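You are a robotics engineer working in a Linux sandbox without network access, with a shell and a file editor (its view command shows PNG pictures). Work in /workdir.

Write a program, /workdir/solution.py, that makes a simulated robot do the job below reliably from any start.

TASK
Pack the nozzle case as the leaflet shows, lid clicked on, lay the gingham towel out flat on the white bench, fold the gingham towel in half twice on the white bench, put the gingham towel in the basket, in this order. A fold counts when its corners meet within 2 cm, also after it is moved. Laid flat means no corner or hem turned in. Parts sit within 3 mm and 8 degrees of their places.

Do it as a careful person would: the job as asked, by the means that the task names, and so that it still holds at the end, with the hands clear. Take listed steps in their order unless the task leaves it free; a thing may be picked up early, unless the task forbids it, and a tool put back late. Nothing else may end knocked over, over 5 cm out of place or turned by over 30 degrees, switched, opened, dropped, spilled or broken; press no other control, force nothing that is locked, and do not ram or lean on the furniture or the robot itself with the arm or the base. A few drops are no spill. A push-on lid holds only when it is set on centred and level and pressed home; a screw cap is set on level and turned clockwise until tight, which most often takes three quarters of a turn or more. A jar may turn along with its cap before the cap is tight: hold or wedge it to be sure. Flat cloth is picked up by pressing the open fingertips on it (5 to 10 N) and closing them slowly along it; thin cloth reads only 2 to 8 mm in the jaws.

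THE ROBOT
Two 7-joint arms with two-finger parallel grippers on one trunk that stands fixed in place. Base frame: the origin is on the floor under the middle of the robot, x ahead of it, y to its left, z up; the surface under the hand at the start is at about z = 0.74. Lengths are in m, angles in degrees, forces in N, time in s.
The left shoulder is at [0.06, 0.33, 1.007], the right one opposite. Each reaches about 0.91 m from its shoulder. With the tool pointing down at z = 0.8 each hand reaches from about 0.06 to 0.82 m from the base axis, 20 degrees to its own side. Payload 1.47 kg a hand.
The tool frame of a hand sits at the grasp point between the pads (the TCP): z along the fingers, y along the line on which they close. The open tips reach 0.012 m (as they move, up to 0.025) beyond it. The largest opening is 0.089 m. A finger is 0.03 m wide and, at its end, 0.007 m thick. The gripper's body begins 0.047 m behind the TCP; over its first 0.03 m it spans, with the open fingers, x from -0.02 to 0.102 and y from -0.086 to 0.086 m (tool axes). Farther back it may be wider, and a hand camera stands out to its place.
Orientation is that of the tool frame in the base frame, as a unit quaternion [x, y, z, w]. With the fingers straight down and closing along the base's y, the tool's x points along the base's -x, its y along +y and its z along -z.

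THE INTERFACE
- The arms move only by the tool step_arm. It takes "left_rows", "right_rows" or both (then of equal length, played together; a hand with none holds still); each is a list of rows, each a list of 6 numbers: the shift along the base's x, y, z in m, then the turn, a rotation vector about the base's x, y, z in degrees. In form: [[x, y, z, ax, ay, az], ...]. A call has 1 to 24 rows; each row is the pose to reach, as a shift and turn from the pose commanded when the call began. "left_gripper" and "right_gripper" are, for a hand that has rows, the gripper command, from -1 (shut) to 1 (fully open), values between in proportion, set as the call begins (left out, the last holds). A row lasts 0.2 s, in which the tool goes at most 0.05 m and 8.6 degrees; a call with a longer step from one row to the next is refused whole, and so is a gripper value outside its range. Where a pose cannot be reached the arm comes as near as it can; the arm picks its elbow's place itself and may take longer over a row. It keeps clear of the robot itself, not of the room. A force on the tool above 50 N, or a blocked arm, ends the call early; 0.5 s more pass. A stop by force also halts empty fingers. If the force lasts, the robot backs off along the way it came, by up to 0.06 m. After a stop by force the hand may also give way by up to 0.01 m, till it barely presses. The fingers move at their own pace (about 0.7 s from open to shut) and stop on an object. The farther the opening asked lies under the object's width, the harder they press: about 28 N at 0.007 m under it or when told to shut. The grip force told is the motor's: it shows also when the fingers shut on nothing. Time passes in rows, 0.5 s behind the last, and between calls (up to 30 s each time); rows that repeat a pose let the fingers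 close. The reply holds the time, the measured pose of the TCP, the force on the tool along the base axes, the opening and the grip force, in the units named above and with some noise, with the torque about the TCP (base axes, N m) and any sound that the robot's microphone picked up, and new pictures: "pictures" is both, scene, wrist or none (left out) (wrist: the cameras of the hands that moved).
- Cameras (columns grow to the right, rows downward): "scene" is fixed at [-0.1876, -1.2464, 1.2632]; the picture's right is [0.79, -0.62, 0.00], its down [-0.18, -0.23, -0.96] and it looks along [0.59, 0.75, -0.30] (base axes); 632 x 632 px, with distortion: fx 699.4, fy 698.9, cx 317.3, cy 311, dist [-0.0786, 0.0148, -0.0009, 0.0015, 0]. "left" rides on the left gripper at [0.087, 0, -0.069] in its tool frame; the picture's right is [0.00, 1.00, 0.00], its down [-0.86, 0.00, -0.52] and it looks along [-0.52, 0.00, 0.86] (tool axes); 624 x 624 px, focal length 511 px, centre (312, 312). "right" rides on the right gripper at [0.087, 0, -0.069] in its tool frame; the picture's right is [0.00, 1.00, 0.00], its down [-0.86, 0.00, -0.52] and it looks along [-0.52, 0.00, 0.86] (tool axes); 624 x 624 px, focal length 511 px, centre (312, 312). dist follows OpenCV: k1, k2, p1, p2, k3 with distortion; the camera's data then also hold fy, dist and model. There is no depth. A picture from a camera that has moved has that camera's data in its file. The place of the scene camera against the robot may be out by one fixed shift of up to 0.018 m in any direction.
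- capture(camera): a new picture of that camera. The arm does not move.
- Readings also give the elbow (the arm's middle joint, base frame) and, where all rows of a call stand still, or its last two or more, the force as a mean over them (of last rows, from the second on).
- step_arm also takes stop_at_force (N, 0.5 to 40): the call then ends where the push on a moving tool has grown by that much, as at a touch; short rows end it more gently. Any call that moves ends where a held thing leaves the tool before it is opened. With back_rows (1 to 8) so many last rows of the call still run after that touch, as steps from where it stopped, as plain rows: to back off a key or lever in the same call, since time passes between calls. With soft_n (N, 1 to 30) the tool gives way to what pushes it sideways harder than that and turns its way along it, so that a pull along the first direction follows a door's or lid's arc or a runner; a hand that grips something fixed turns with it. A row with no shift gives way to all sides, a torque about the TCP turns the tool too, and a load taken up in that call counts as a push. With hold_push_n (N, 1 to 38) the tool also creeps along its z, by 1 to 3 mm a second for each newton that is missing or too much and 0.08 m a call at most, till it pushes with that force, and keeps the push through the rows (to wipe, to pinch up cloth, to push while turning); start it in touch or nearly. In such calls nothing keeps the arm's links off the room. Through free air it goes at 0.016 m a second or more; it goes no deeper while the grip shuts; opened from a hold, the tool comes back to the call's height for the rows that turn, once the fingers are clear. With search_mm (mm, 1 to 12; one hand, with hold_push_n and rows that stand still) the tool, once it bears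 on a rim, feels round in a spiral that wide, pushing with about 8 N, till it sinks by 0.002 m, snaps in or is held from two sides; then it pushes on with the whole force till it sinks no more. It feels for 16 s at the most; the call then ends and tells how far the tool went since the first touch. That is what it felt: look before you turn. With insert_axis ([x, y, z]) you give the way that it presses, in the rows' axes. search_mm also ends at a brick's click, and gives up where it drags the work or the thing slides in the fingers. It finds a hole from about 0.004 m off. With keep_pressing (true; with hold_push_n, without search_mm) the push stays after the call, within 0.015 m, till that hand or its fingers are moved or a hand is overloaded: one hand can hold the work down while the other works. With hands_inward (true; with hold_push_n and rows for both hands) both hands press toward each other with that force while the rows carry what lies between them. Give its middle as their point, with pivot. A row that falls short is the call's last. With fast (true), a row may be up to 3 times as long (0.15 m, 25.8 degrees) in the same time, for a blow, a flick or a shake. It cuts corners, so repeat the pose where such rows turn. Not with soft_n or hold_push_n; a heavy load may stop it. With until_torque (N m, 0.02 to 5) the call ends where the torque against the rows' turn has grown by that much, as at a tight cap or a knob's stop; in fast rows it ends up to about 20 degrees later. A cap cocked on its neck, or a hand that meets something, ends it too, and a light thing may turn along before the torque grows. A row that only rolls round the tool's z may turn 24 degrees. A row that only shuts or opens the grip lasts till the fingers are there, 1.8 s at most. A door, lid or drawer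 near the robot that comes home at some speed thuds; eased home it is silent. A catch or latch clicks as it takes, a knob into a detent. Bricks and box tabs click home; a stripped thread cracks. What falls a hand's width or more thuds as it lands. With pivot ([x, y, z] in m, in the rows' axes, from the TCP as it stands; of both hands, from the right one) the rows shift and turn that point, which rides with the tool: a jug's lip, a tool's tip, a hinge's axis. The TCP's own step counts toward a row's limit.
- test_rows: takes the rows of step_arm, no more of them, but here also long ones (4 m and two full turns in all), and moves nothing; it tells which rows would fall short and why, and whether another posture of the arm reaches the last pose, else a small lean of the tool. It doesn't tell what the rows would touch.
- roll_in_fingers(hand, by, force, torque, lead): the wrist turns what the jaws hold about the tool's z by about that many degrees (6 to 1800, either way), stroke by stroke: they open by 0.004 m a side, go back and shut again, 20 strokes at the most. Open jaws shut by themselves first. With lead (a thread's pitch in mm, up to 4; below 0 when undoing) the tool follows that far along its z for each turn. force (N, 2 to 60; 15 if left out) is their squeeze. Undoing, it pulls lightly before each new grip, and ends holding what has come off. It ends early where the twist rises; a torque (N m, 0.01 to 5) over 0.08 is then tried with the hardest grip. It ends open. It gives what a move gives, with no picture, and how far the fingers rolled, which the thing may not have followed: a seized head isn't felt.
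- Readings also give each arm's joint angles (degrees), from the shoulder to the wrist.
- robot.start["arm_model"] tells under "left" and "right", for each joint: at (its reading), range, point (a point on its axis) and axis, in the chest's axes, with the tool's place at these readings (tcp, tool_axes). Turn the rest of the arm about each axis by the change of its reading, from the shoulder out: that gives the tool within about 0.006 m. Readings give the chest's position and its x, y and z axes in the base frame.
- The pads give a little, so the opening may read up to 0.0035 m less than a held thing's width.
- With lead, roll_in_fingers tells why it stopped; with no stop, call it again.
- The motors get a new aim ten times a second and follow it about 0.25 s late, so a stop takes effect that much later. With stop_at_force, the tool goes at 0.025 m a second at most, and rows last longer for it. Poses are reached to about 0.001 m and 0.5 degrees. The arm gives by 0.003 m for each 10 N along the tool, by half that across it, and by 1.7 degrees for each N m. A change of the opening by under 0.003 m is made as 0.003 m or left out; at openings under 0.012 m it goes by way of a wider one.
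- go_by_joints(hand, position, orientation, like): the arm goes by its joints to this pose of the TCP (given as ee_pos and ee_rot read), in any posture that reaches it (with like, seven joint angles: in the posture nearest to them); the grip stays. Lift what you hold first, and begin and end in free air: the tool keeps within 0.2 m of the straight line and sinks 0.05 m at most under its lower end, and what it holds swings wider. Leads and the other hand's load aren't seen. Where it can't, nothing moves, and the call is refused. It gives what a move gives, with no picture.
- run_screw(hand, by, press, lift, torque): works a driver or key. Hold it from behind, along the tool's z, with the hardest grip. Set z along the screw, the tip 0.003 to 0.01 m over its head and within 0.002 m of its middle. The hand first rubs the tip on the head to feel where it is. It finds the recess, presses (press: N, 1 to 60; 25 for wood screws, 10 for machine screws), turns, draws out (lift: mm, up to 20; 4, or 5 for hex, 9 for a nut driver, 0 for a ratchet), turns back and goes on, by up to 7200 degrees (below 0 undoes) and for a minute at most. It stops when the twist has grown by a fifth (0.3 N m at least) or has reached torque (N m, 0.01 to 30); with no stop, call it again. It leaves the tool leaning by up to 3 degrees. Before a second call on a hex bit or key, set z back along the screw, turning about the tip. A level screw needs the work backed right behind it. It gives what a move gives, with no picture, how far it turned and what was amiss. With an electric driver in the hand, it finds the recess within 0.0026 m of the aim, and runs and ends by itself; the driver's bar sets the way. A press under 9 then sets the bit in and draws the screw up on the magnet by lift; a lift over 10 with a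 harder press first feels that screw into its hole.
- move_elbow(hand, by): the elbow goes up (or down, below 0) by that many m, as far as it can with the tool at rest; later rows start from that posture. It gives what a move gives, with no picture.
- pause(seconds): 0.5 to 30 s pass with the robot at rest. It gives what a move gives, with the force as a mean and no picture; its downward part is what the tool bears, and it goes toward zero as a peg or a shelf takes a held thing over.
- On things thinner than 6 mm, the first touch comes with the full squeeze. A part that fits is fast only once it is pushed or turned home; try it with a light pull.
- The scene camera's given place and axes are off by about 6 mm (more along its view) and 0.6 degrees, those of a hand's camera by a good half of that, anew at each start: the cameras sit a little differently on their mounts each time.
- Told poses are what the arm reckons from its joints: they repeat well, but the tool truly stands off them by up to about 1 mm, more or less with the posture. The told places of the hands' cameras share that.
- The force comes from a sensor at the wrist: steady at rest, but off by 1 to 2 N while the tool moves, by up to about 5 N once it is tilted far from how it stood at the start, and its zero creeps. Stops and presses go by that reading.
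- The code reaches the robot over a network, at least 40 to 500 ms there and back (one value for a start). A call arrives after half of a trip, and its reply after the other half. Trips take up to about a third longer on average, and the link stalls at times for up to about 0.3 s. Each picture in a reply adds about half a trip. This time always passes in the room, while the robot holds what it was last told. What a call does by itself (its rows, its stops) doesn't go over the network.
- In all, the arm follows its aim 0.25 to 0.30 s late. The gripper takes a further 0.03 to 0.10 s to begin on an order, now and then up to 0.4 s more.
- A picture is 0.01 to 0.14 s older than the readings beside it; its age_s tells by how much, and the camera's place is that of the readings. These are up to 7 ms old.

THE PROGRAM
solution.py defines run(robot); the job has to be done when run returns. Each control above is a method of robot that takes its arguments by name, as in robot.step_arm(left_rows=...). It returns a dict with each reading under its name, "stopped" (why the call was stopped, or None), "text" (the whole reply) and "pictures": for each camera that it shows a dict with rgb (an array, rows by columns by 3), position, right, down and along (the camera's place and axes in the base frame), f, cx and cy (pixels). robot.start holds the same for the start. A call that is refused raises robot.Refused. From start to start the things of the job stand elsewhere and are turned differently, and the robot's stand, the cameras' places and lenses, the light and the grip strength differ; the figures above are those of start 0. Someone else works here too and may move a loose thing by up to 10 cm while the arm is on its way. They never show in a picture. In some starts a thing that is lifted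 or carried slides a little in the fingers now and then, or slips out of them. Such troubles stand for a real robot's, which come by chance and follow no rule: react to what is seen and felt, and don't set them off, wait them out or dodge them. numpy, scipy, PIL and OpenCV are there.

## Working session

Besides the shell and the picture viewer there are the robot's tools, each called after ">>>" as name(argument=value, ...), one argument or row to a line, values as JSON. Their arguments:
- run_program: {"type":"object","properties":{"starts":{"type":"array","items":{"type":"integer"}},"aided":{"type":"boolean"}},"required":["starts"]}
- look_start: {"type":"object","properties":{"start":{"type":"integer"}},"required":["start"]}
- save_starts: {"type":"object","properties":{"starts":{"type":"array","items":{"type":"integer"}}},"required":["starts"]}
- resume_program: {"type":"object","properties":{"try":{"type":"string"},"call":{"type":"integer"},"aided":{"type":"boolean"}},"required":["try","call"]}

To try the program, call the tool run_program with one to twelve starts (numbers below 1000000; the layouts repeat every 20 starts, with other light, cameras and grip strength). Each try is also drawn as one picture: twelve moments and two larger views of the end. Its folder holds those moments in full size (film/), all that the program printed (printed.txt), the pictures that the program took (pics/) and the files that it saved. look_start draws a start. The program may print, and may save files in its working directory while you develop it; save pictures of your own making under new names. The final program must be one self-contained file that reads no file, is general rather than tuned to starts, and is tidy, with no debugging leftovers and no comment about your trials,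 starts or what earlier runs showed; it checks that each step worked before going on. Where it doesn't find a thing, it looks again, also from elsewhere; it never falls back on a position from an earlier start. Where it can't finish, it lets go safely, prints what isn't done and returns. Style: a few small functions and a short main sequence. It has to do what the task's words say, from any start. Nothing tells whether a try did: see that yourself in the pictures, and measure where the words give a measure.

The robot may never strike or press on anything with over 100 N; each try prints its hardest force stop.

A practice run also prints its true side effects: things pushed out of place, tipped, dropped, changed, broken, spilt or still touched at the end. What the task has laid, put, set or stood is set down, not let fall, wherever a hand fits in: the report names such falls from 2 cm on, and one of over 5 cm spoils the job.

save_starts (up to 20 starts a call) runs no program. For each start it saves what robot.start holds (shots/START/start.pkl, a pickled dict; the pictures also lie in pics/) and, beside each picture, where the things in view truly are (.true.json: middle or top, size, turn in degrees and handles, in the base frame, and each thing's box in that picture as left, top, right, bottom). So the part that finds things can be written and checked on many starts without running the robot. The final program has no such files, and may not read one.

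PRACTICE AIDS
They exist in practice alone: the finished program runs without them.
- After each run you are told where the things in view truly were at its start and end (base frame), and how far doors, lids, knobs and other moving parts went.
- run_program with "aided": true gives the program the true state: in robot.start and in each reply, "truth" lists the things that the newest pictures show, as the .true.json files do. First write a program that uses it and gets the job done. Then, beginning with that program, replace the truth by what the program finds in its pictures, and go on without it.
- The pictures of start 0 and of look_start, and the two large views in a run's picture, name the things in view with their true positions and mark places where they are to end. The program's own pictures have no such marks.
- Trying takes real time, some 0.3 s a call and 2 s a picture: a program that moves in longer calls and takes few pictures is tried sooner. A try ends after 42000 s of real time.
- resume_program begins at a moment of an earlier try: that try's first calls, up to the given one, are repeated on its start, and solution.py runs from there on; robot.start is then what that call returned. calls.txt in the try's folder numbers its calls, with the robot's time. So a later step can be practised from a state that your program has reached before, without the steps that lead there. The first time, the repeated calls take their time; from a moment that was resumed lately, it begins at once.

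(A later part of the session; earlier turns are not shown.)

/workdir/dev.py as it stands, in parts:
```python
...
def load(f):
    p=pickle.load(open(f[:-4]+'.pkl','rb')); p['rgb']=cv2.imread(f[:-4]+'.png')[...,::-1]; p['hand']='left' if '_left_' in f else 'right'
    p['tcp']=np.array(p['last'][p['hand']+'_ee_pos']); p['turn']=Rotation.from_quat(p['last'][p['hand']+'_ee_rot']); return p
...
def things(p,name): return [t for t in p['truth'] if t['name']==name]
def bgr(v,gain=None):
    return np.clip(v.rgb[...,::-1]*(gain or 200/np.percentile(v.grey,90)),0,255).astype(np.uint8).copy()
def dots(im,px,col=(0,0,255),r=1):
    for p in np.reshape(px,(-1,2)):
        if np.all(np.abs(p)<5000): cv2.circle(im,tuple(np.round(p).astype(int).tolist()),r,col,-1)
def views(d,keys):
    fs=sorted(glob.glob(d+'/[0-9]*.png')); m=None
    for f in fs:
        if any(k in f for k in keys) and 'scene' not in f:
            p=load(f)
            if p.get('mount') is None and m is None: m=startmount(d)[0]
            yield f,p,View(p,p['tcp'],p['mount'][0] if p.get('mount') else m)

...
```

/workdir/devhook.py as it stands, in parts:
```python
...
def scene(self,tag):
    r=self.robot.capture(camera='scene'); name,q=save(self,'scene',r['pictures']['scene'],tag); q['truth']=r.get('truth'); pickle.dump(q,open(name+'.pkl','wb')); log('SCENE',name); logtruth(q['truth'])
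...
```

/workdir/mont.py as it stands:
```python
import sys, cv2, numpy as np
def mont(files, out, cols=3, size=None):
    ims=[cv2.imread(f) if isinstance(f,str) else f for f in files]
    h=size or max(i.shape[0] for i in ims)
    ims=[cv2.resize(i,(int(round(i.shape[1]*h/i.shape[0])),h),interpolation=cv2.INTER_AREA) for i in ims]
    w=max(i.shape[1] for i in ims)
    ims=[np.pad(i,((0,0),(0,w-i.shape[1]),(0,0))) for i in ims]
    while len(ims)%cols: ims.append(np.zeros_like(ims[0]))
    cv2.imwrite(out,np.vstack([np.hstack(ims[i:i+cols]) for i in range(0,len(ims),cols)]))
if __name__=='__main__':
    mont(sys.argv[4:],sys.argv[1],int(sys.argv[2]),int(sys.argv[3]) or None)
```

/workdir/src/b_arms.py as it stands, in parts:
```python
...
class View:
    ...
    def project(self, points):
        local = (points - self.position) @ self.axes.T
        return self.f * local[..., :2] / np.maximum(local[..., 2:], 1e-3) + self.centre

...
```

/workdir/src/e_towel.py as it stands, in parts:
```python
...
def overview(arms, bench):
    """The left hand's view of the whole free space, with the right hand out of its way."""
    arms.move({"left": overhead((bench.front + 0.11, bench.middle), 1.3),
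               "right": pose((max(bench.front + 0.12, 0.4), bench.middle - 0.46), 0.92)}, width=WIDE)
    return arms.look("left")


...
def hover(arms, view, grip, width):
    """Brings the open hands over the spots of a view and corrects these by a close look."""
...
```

View /workdir/v/a.png

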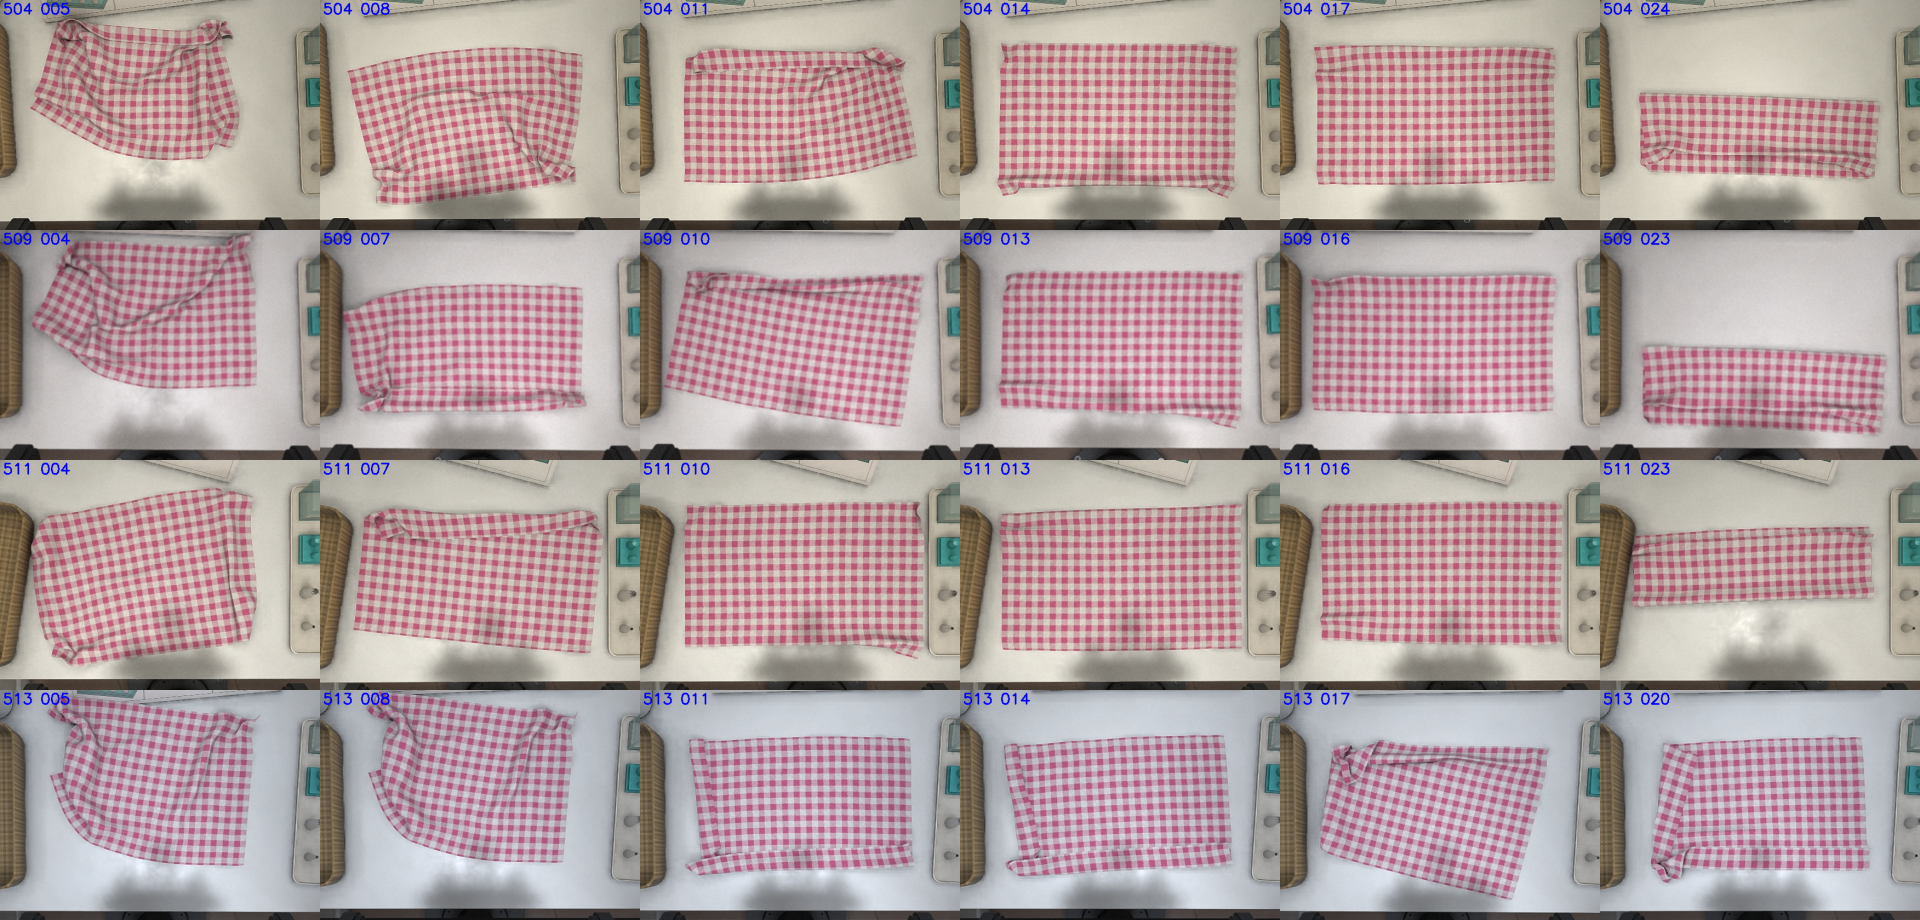

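```bash
cd /workdir
python3 - <<'E'
from dev import *
ims=[]
for d in ('runs/014_start413','runs/014_start418','runs/014_start422'):
    L=[x for x in views(d,['overview'])]; h=sorted(glob.glob(d+'/*hover.png'))[0]
    f,p,v=[x for x in L if x[0]<h][-1]; C=np.array(things(p,'gingham towel')[0]['own_corners'])
    px=v.project(C); c=v.project(np.r_[C[1,:2]+[-0.04,0.03],0.75]); im=cv2.getRectSubPix(bgr(v),(140,140),tuple(c)); im=cv2.resize(im,(600,600),interpolation=cv2.INTER_CUBIC)
    dots(im,(px-c+69.5+0.5)*600/140-0.5,(255,0,0),4); ims.append(im)
for d in ('runs/014_start413','runs/014_start418','runs/014_start422'):
    f=sorted(glob.glob(d+'/pics/*scene.json'))[0]; P=json.load(open(f)); im=cv2.imread(f[:-5]+'.png')
    C=np.array(things(load(sorted(glob.glob(d+'/*overview.png'))[0]),'gingham towel')[0]['own_corners'])
    l=(C-P['position'])@np.array([P['right'],P['down'],P['along']]).T; px=P['f']*l[:,:2]/l[:,2:]+[P['cx'],P['cy']]
    c=px[1]+[-25,-5]; im=cv2.getRectSubPix(im,(110,110),tuple(c)); im=cv2.resize(np.clip(im*(215/np.percentile(im,95)),0,255).astype(np.uint8),(600,600),interpolation=cv2.INTER_CUBIC); ims.append(im)
mont(ims,'v/a.png',3,600)
E
```

```text
(no output)
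```

View /workdir/v/a.png

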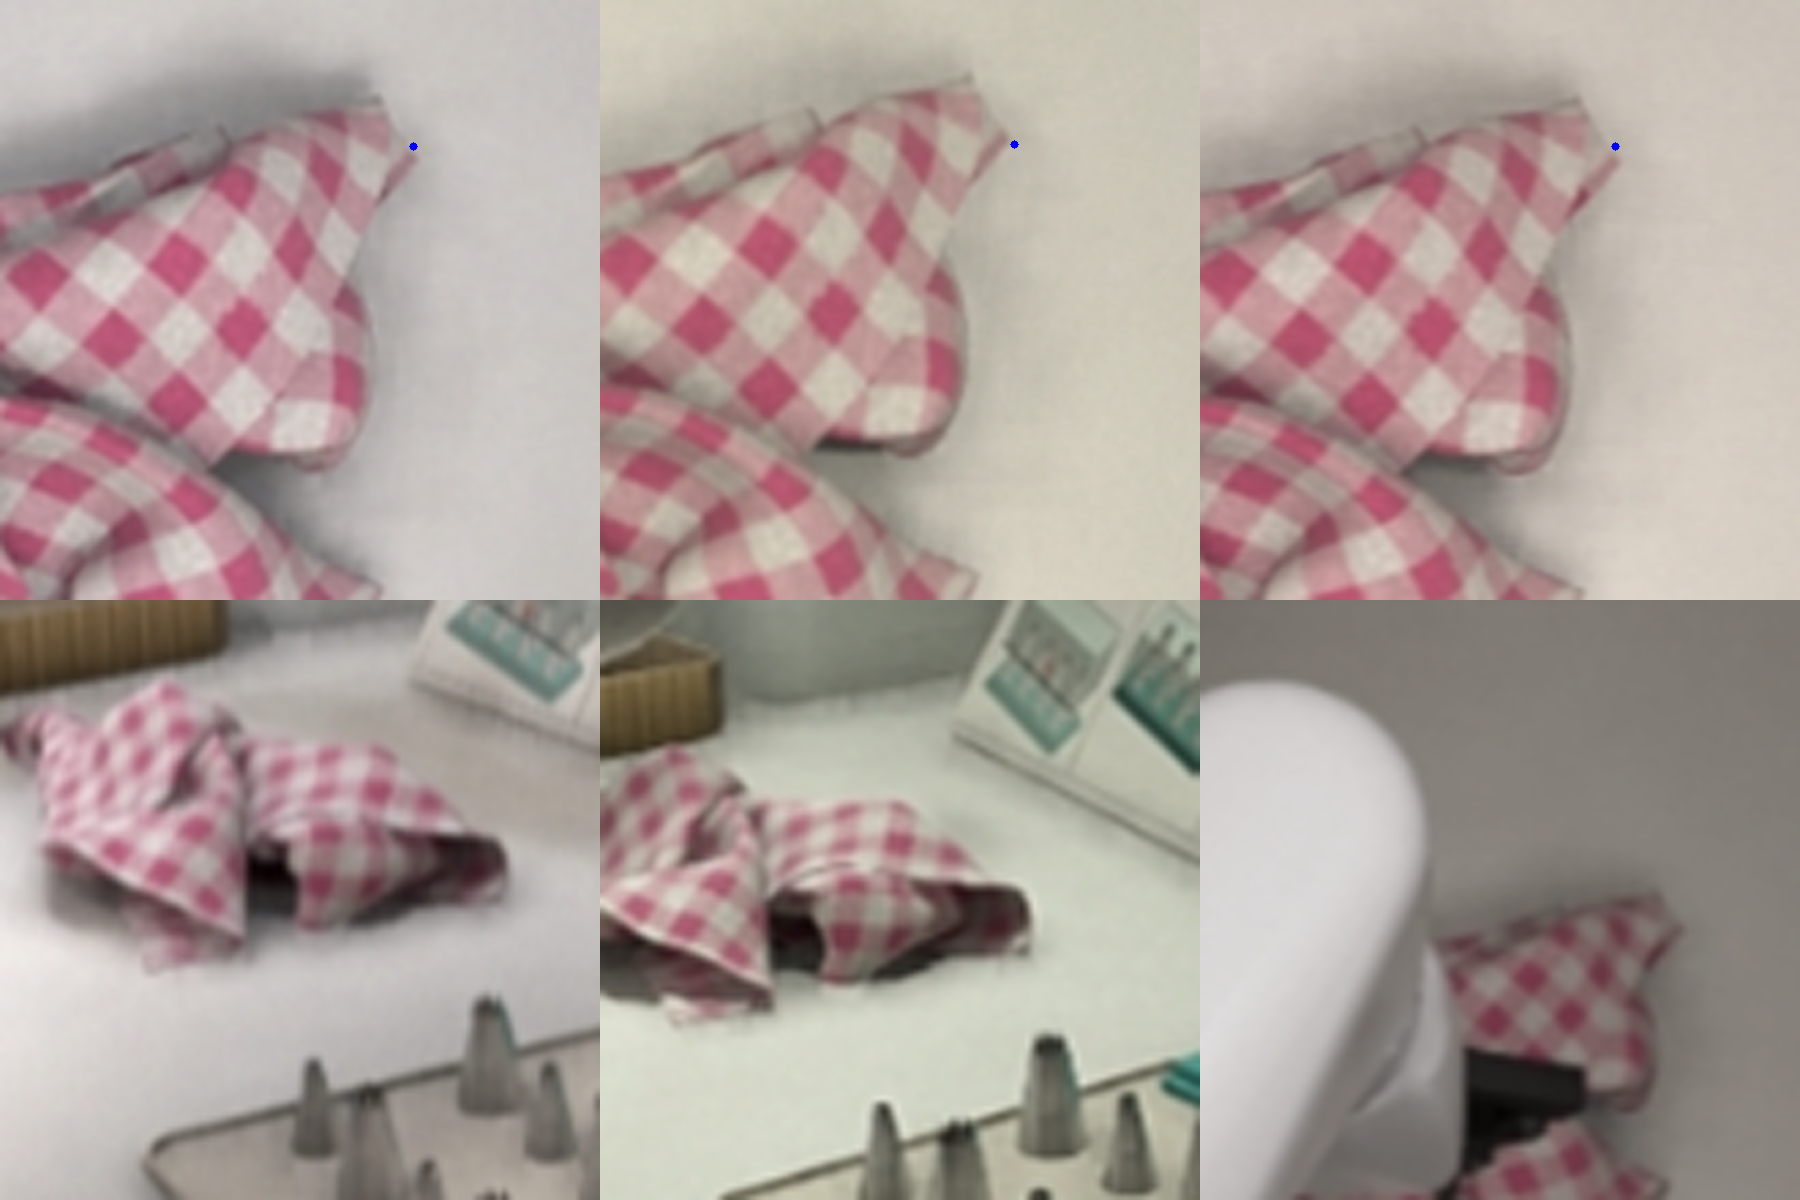

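```bash
cd /workdir && sed -n 1,200p exp6.py | cut -c1-240 | head -120; grep -n "^ *[0-9]*" runs/014_start417/calls.txt | sed -n 30,64p | cut -c1-130
```

```text
exec(open('/workdir/parts/motion.py').read()); exec(open('/workdir/parts/devutil.py').read())
LAY=pickle.load(open('/workdir/layouts.pkl','rb'))[START%20]
L=('left',)
class Abort(Exception): pass
def mv(a,paths,**k):
    r=a.move(paths,**k)
    if r and 'changed by' not in r: say(a,'ABORT '+r[:60]); raise Abort()
def pinch(a,spots,width,push=6,need=0.0008,slow=False,inward=None):
    H=tuple(spots)
    mv(a,{h:[pose(p,0.83,y)] for h,(p,y) in spots.items()},width=width)
    for k in range(3):
        mv(a,{h:pose(spots[h][0]+(k*0.006*inward[h] if inward else 0),0.769,spots[h][1]) for h in H})
        a.hold(H,rows=3,hold_push_n=push)
        if slow:
            for w in np.arange(width-0.012,0.012,-0.012): a.hold(H,rows=1,hold_push_n=push,width=w)
        a.hold(H,rows=4,hold_push_n=push,width=0); say(a,'shut')
        H=tuple(h for h in H if a.opening(h)<need)
        if not H or k==2: return not H
        a.hold(H,width=width); width+=0.01; a.shift(H,(0,0,0.025)); a.hold(H,width=width)
def rel(a,C,hands=HANDS):
    if C is None: return
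    for h in hands:
        d=C-np.array(a.last[h+'_ee_pos']); i=np.argmin(np.linalg.norm(d,axis=1)); print('      ',h,'nearest corner',i,d[i])
def body(a):
    v=START%100; front=LAY['front']; yc=(LAY['tray']+LAY['basket'])/2
    def top(tag):
        mv(a,{'left':pose((front+0.06,yc),1.196,180,-31),'right':pose((front+0.12,yc-0.33),0.92,180)},rest=1,width=0.089); say(a,'top'); p=snap(a,'left',tag); return towel(p,tag)
    def spread(inset,press):
        Y={h:wrap(a.aim[h][3],about=180) for h in HANDS}
        def both(x,z,w): return {'left':pose((x,yc+w/2),z,Y['left']),'right':pose((x,yc-w/2),z,Y['right'])}
        x=front+0.30; w=np.linalg.norm(a.aim['left'][:2]-a.aim['right'][:2])
        mv(a,{h:[a.aim[h]+[0,0,0.05,0,0,0],both(x,1.10,w-0.02)[h]] for h in HANDS}); say(a,'up')
        mv(a,both(x,1.10,0.47),step=0.01,stop_at_force=1.5); say(a,'taut'); rel(a,towel(snap(a,'scene','taut')))
        w=a.aim['left'][1]-a.aim['right'][1]-0.006
        xs=front+0.40
        mv(a,both(xs,1.085,w),step=0.025,rest=2)
        path=[both(xs-0.08,1.03,w),both(front+0.075+inset,0.80,w),both(front+0.03+inset,0.772,w)]
        mv(a,{h:[q[h] for q in path] for h in HANDS},step=0.045); say(a,'laid')
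        if press:
            mv(a,both(front+0.03+inset,0.767,w)); a.hold(HANDS,rows=2,hold_push_n=3); a.hold(HANDS,rows=3,hold_push_n=3,width=0.035); say(a,'opened')
            if press==2:
                a.move({h:a.aim[h]+[0,0.015*s,0,0,0,0] for h,s in (('left',1),('right',-1))},step=0.005,hold_push_n=3); say(a,'smoothed')
        else: a.hold(HANDS,width=0.035)
        a.shift(HANDS,(0,0,0.06))
    C=top('start')
    pinch(a,{'left':(C[3,:2]+[0.004,-0.004],180),'right':(C[2,:2]+[0.008,0.008],180)},0.04)
    spread(0.02,v%3)
    C=top('flat1')
    along,across,width,yl=[(0.012,0.012,0.04,180),(0.012,0.012,0.04,90),(0.014,0.014,0.05,135),(0.018,0.010,0.05,180)][v%4]
    def spots(cl,cr,yl):
        e=(cl-cr)/np.linalg.norm(cl-cr); n=np.array([e[1],-e[0]]); t=heading(e)-90
        return {'left':(cl-e*along+n*across,yl+t),'right':(cr+e*along+n*across,360-yl+t)},{'left':n-e,'right':n+e}
    S,I=spots(C[3,:2],C[2,:2],yl)
    if not pinch(a,S,width,inward=I): raise Abort()
    spread(across,v%3)
    C=top('flat2')
    # fold 1 by the crease
    ml=(C[0,:2]+C[3,:2])/2; mr=(C[1,:2]+C[2,:2])/2; e=(ml-mr)/np.linalg.norm(ml-mr); t=heading(e)-90
    ins=[0.02,0.035][v%2]
    if not pinch(a,{'left':(ml-e*ins,90+t),'right':(mr+e*ins,270+t)},0.045,inward={'left':-e,'right':e}): raise Abort()
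    w=np.linalg.norm(ml-mr)-2*ins+0.005
    def both(x,z): return {'left':pose((x,yc+w/2),z,90),'right':pose((x,yc-w/2),z,270)}
    x=(ml[0]+mr[0])/2
    mv(a,{h:[a.aim[h]+[0,0,0.02,0,0,0],both(x,0.90)[h],both(front+0.29,0.94)[h]] for h in HANDS},step=0.035,rest=2); say(a,'hang1'); towel(snap(a,'scene','hang1'))
    path=[both(front+0.22,0.89),both(front+0.11,0.79),both(front+0.07,0.771)]
    mv(a,{h:[q[h] for q in path] for h in HANDS},step=0.04); say(a,'laid1'); towel(snap(a,'scene','laid1'))
    a.hold(HANDS,width=0.025); a.shift(HANDS,(0,0,0.06))
    C=top('fold1')
    Lc=(C[0,:2]+C[3,:2])/2; Rc=(C[1,:2]+C[2,:2])/2; e=(Lc-Rc)/np.linalg.norm(Lc-Rc); n=np.array([e[1],-e[0]]); y=heading(e)+90
    back,w2,push,slow=[(0.075,0.06,8,False),(0.06,0.06,6,True),(0.045,0.05,10,False)][v//4%3]
    p=(Lc+Rc)/2-n*back
    pinch(a,{'left':(p,y)},w2,push=push,slow=slow,need=0.0036)
    mv(a,{'left':[a.aim['left']+[0,0,0.02,0,0,0],pose(p,0.97,y),pose(p-e*0.11,1.02,y)]},step=0.035,rest=2); say(a,'hang2'); towel(snap(a,'scene','hang2'))
    mv(a,{'left':[pose(p-e*0.04,0.97,y),pose(p+e*0.14,0.795,y),pose(p+e*0.18,0.774,y)]},step=0.04); say(a,'laid2'); towel(snap(a,'scene','laid2'))
    a.hold(L,width=0.03); a.shift(L,(0,0,0.06))
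    C=top('fold2')
    p=p+e*0.17
    pinch(a,{'left':(p,y)},0.05,need=0.0036,inward={'left':-e})
    mv(a,{'left':[pose(p,0.79,y),pose(p-e*0.09,0.92,y),pose(p-e*0.1,1.06,y)]},step=0.035); say(a,'lifted'); towel(snap(a,'scene','lifted'))
    B=LAY['B']; b=np.array(B.get('top',B.get('centre'))[:2]); u=unit(B['yaw']+90); y=B['yaw']+180
    mv(a,{'left':[pose(b+u*0.13,1.06,y),pose(b+u*0.135,1.005,y)]},step=0.03,rest=2)
    mv(a,{'left':[pose(b+u*0.09,0.965,y),pose(b-u*0.08,0.81,y),pose(b-u*0.105,0.785,y)]},step=0.04); say(a,'inbasket'); towel(snap(a,'scene','in'))
    a.hold(L,width=0.03); a.shift(L,(0,0,0.08))
    mv(a,{'left':pose(b-[0.1,0],1.05,180,-31)},width=0.089,rest=1); towel(snap(a,'left','end'),'end')
def run(robot):
    a=Arms(robot)
    try: body(a)
    except Abort: pass
    say(a,'end')
30:30 55.8 s step_arm
31:31 57.0 s step_arm
32:32 58.2 s step_arm
33:33 59.5 s step_arm
34:34 61.3 s step_arm
35:35 63.7 s step_arm
36:36 64.9 s step_arm
37:37 67.0 s step_arm
38:38 68.1 s step_arm
39:39 69.1 s step_arm
40:40 70.2 s step_arm
41:41 70.3 s capture
42:42 72.5 s step_arm
43:43 75.3 s step_arm
44:44 77.2 s step_arm
45:45 78.2 s step_arm
46:46 81.8 s step_arm
47:47 82.5 s step_arm
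48:48 85.4 s step_arm
49:49 86.8 s step_arm
50:50 89.0 s step_arm
51:51 90.0 s step_arm
52:52 93.3 s step_arm
53:53 94.1 s step_arm
54:54 98.4 s step_arm
55:55 99.2 s step_arm
56:56 100.0 s step_arm
57:57 101.4 s step_arm
58:58 102.6 s step_arm
59:59 104.3 s step_arm
60:60 105.5 s step_arm
61:61 111.3 s step_arm
62:62 111.3 s capture
63:63 113.2 s step_arm
64:64 115.2 s step_arm
```

```bash
cd /workdir && ls && wc -l src/*.py *.py
```

```text
build.py
crop.py
dev.py
devhook.py
exp1.py
exp2.py
exp3.py
exp6.py
exp7.py
exp9.py
layouts.pkl
m_cloth.py
m_cloth2.py
m_dry.py
m_noz.py
mont.py
parts
pics
runs
shots
solution.py
src
start0
sumcloth.py
sumlog.py
sumnoz.py
t_cal.py
t_cal2.py
t_case.py
t_held0.py
t_held1.py
t_held2.py
t_lid.py
t_noz0.py
t_noz1.py
t_noz2.py
t_noz3.py
t_r.py
t_r2.py
t_r3.py
t_r4.py
t_see.py
t_see2.py
t_see3.py
t_see4.py
t_see5.py
t_see6.py
v
    78 src/a_head.py
   114 src/b_arms.py
   271 src/c_case.py
    84 src/d_see.py
   120 src/e_towel.py
     7 build.py
    11 crop.py
    27 dev.py
    52 devhook.py
    53 exp1.py
    83 exp2.py
    67 exp3.py
    89 exp6.py
    15 exp7.py
    38 exp9.py
    92 m_cloth.py
   113 m_cloth2.py
   104 m_dry.py
     9 m_noz.py
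    11 mont.py
   834 solution.py
    24 sumcloth.py
    15 sumlog.py
    17 sumnoz.py
    13 t_cal.py
    12 t_cal2.py
    17 t_case.py
     9 t_held0.py
    27 t_held1.py
    16 t_held2.py
     9 t_lid.py
    15 t_noz0.py
    19 t_noz1.py
    27 t_noz2.py
    13 t_noz3.py
    18 t_r.py
     8 t_r2.py
    11 t_r3.py
    13 t_r4.py
    13 t_see.py
    10 t_see2.py
    11 t_see3.py
    16 t_see4.py
    13 t_see5.py
    16 t_see6.py
  2634 total
```

```bash
cd /workdir && cat src/a_head.py src/b_arms.py
```

```text
"""Packs the nozzle case, then spreads the gingham towel, folds it twice and lays it in the basket."""
from collections import namedtuple
from itertools import product

import cv2
import numpy as np
from scipy.ndimage import map_coordinates
from scipy.spatial.transform import Rotation

BENCH = 0.74
WIDE = 0.089
BOTH, LEFT, RIGHT = ("left", "right"), ("left",), ("right",)
SHOULDER = {"left": np.array([0.06, 0.33, 1.007]), "right": np.array([0.06, -0.33, 1.007])}
MOUNT = np.array([0.0, -0.0388, -0.104])


class Setback(Exception):
    """A step did not go as planned; the caller looks again and tries anew."""


# ---------------------------------------------------------------- geometry

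def unit(angle):
    return np.stack([np.cos(np.radians(angle)), np.sin(np.radians(angle))], -1)


def heading(v):
    return np.degrees(np.arctan2(v[1], v[0]))


def wrap(angle, about=0.0, period=360.0):
    return about + (angle - about + period / 2) % period - period / 2


def at_height(xy, z):
    return np.concatenate([xy, np.broadcast_to(z, np.shape(xy)[:-1])[..., None]], -1)


def pose(xy, z, yaw=180.0, pitch=0.0):
    """Tool pose; the camera faces towards yaw, and a pitch of -31 makes it look straight down."""
    return np.array([xy[0], xy[1], z, yaw, pitch, 0.0])


def overhead(xy, z):
    """The pose in which the hand's camera looks at a point of the bench from this height, straight down if it can."""
    slant = np.clip((0.45 - xy[0]) * 200, 0, 31) * (z < 1.2)
    ahead = (z - BENCH) * np.tan(np.radians(slant))
    p = pose(np.add(xy, [ahead, 0]), z, 180, slant - 31)
    return p - np.r_[rotation(p).apply([0.087, 0, -0.069]), 0, 0, 0]


def rotation(p):
    return Rotation.from_euler("ZYX", [p[3], -p[4], p[5]], degrees=True) * Rotation.from_quat([0, 1, 0, 0])


def leaned(hand, p):
    """The pose with the tool leaned as far as the arm needs to reach out to it, or to stay unfolded near its base."""
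    out = p[:2] - SHOULDER[hand][:2]
    for lean in np.arange(0, 50, 2) * np.sign(np.linalg.norm(out) - 0.3):
        q = p + np.r_[0, 0, 0, 0, lean * unit(heading(out) - p[3])]
        along = rotation(q).apply([0, 0, 1])
        wrist = q[:3] - 0.247 * along - SHOULDER[hand]
        stretch = np.hypot(wrist @ along, np.linalg.norm(np.cross(wrist, along)) - 0.076)
        if stretch < 0.63 and (p[2] < 0.9 or np.linalg.norm(wrist[:2]) > 0.26):
            break
    return q


def search(score, guess, span, steps=7, rounds=5):
    """Coarse-to-fine grid search; returns the best parameters and their score."""
    grid = np.array(list(product(np.linspace(-1, 1, steps), repeat=len(guess))))
    for level in range(rounds):
        tries = guess + grid * span * (2.5 / steps) ** level
        scores = score(tries)
        guess = tries[np.argmax(scores)]
    return guess, scores.max()


# ---------------------------------------------------------------- cameras and arms

class View:
    """One picture of a hand camera, which stands off the TCP by mount (in the camera's axes)."""

    def __init__(self, picture, tcp, mount):
        self.rgb = picture["rgb"].astype(np.float32)
        self.grey = self.rgb.mean(2)
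        self.axes = np.array([picture["right"], picture["down"], picture["along"]])
        self.position = tcp + mount @ self.axes
        self.f, self.centre = picture["f"], np.array([picture["cx"], picture["cy"]]) - 0.5

    def project(self, points):
        local = (points - self.position) @ self.axes.T
        return self.f * local[..., :2] / np.maximum(local[..., 2:], 1e-3) + self.centre

    def sees(self, points, margin=0):
        return np.all(np.abs(self.project(points) - self.centre) < self.centre - margin, -1)

    def sample(self, image, points):
        pixels = self.project(points)
        return map_coordinates(image, [pixels[..., 1], pixels[..., 0]], order=1, mode="nearest")

    def on_plane(self, pixels, z):
        rays = at_height((pixels - self.centre) / self.f, 1.0) @ self.axes
        return self.position[:2] + rays[..., :2] * (z - self.position[2]) / np.minimum(rays[..., 2:], -1e-3)


def fit_mount(picture, tcp, turn):
    """Where the hand's camera really sits, from the outline of the wide open fingers."""
    view, along = View(picture, tcp, MOUNT), np.linspace(0.15, 0.9, 12)[:, None]
    edge = np.array([-0.015, 0.045, 0.012]) + np.vstack([along * [0.03, 0, 0], along * [0, 0, -0.012]])
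    edge = np.vstack([edge, edge * [1, -1, 1]])
    outward = np.tile(np.repeat([[0, 0, 1.0], [-1, 0, 0]], 12, 0), (2, 1))
    points = np.array([tcp + turn.apply(edge + outward * d / 1000) for d in (0.4, 1.2, 4, -0.4, -1.2, -4)])
    dark = np.median(view.sample(view.grey, tcp + turn.apply(edge * [0.3, 1, 0])))
    light = np.clip((view.grey - dark) / (dark + 30), 0.2, 1.2)

    def score(mounts):
        values = view.sample(light, points - ((mounts - MOUNT) @ view.axes)[:, None, None])
        return (values[:, :3] - values[:, 3:]).mean((1, 2))
    return search(score, MOUNT, np.array([0.008, 0.008, 0.014]), steps=9)


class Arms:
    """Absolute poses and calibrated pictures on top of the robot's relative rows."""

    def __init__(self, robot):
        self.robot, self.last = robot, robot.start
        self.yaw = {"left": 180 + self.last["left_joint angles"][6], "right": 180 - self.last["right_joint angles"][6]}
        self.mount = {hand: (MOUNT, 0.0) for hand in BOTH}
        for hand in BOTH:
            if hand in self.last["pictures"]:
                self.view(hand)

    def at(self, hand):
        turn = Rotation.from_quat(self.last[hand + "_ee_rot"]) * Rotation.from_quat([0, 1, 0, 0]).inv()
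        yaw, pitch, roll = turn.as_euler("ZYX", degrees=True)
        return np.r_[self.last[hand + "_ee_pos"], wrap(yaw, self.yaw[hand]), -pitch, roll]

    def opening(self, hand):
        return self.last[hand + "_opening"]

    def view(self, hand):
        picture, here = self.last["pictures"][hand], self.at(hand)
        if self.opening(hand) > WIDE - 0.001 and self.mount[hand][1] < 0.9:
            self.mount[hand] = max(self.mount[hand], fit_mount(picture, here[:3], rotation(here)), key=lambda m: m[1])
        return View(picture, here[:3], self.mount[hand][0])

    def look(self, hand):
        self.hold([hand], pictures="wrist")
        return self.view(hand)

    def play(self, rows, width=None, **options):
        """Plays equally long lists of poses; tells whether a touch that was asked for ended them."""
        for first in range(0, len(next(iter(rows.values()))), 24):
            call = dict(options)
            for hand, poses in rows.items():
                here, part = self.at(hand), poses[first:first + 24]
                call[hand + "_rows"] = [
                    np.r_[p[:3] - here[:3], (rotation(p) * rotation(here).inv()).as_rotvec(degrees=True)].tolist()
                    for p in part]
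                if width is not None:
                    call[hand + "_gripper"] = float(np.clip(2 * width / WIDE - 1, -1, 1))
            self.last = self.robot.step_arm(**call)
            self.yaw.update({hand: self.at(hand)[3] for hand in rows})
            stop = self.last["stopped"]
            if stop and "stop_at_force" in options and "changed by" in stop:
                return True
            if stop:
                raise Setback(stop)
            off = max(np.linalg.norm(self.at(h)[:3] - poses[first:first + 24][-1][:3]) for h, poses in rows.items())
            if off > 0.015 and "hold_push_n" not in options:
                raise Setback("a pose was out of reach")
        return False

    def move(self, paths, step=0.048, rest=0, **options):
        """Moves one or both hands in straight lines through a pose or a list of poses."""
        ways = {h: [self.at(h)] + [leaned(h, p) for p in np.atleast_2d(path)] for h, path in paths.items()}
        rows = {hand: [] for hand in ways}
        for leg in range(1, len(next(iter(ways.values())))):
            spans = [way[leg] - way[leg - 1] for way in ways.values()]
            count = max(max(np.linalg.norm(s[:3]) / step, np.linalg.norm(s[3:]) / 7.0) for s in spans)
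            for hand, way in ways.items():
                rows[hand] += list(np.linspace(way[leg - 1], way[leg], max(int(np.ceil(count)), 1) + 1)[1:])
        return self.play({hand: r + r[-1:] * rest for hand, r in rows.items()}, **options)

    def rise(self, hands, by, **options):
        return self.move({hand: self.at(hand) + [0, 0, by, 0, 0, 0] for hand in hands}, **options)

    def hold(self, hands, rows=1, **options):
        return self.play({hand: [self.at(hand)] * rows for hand in hands}, **options)
```

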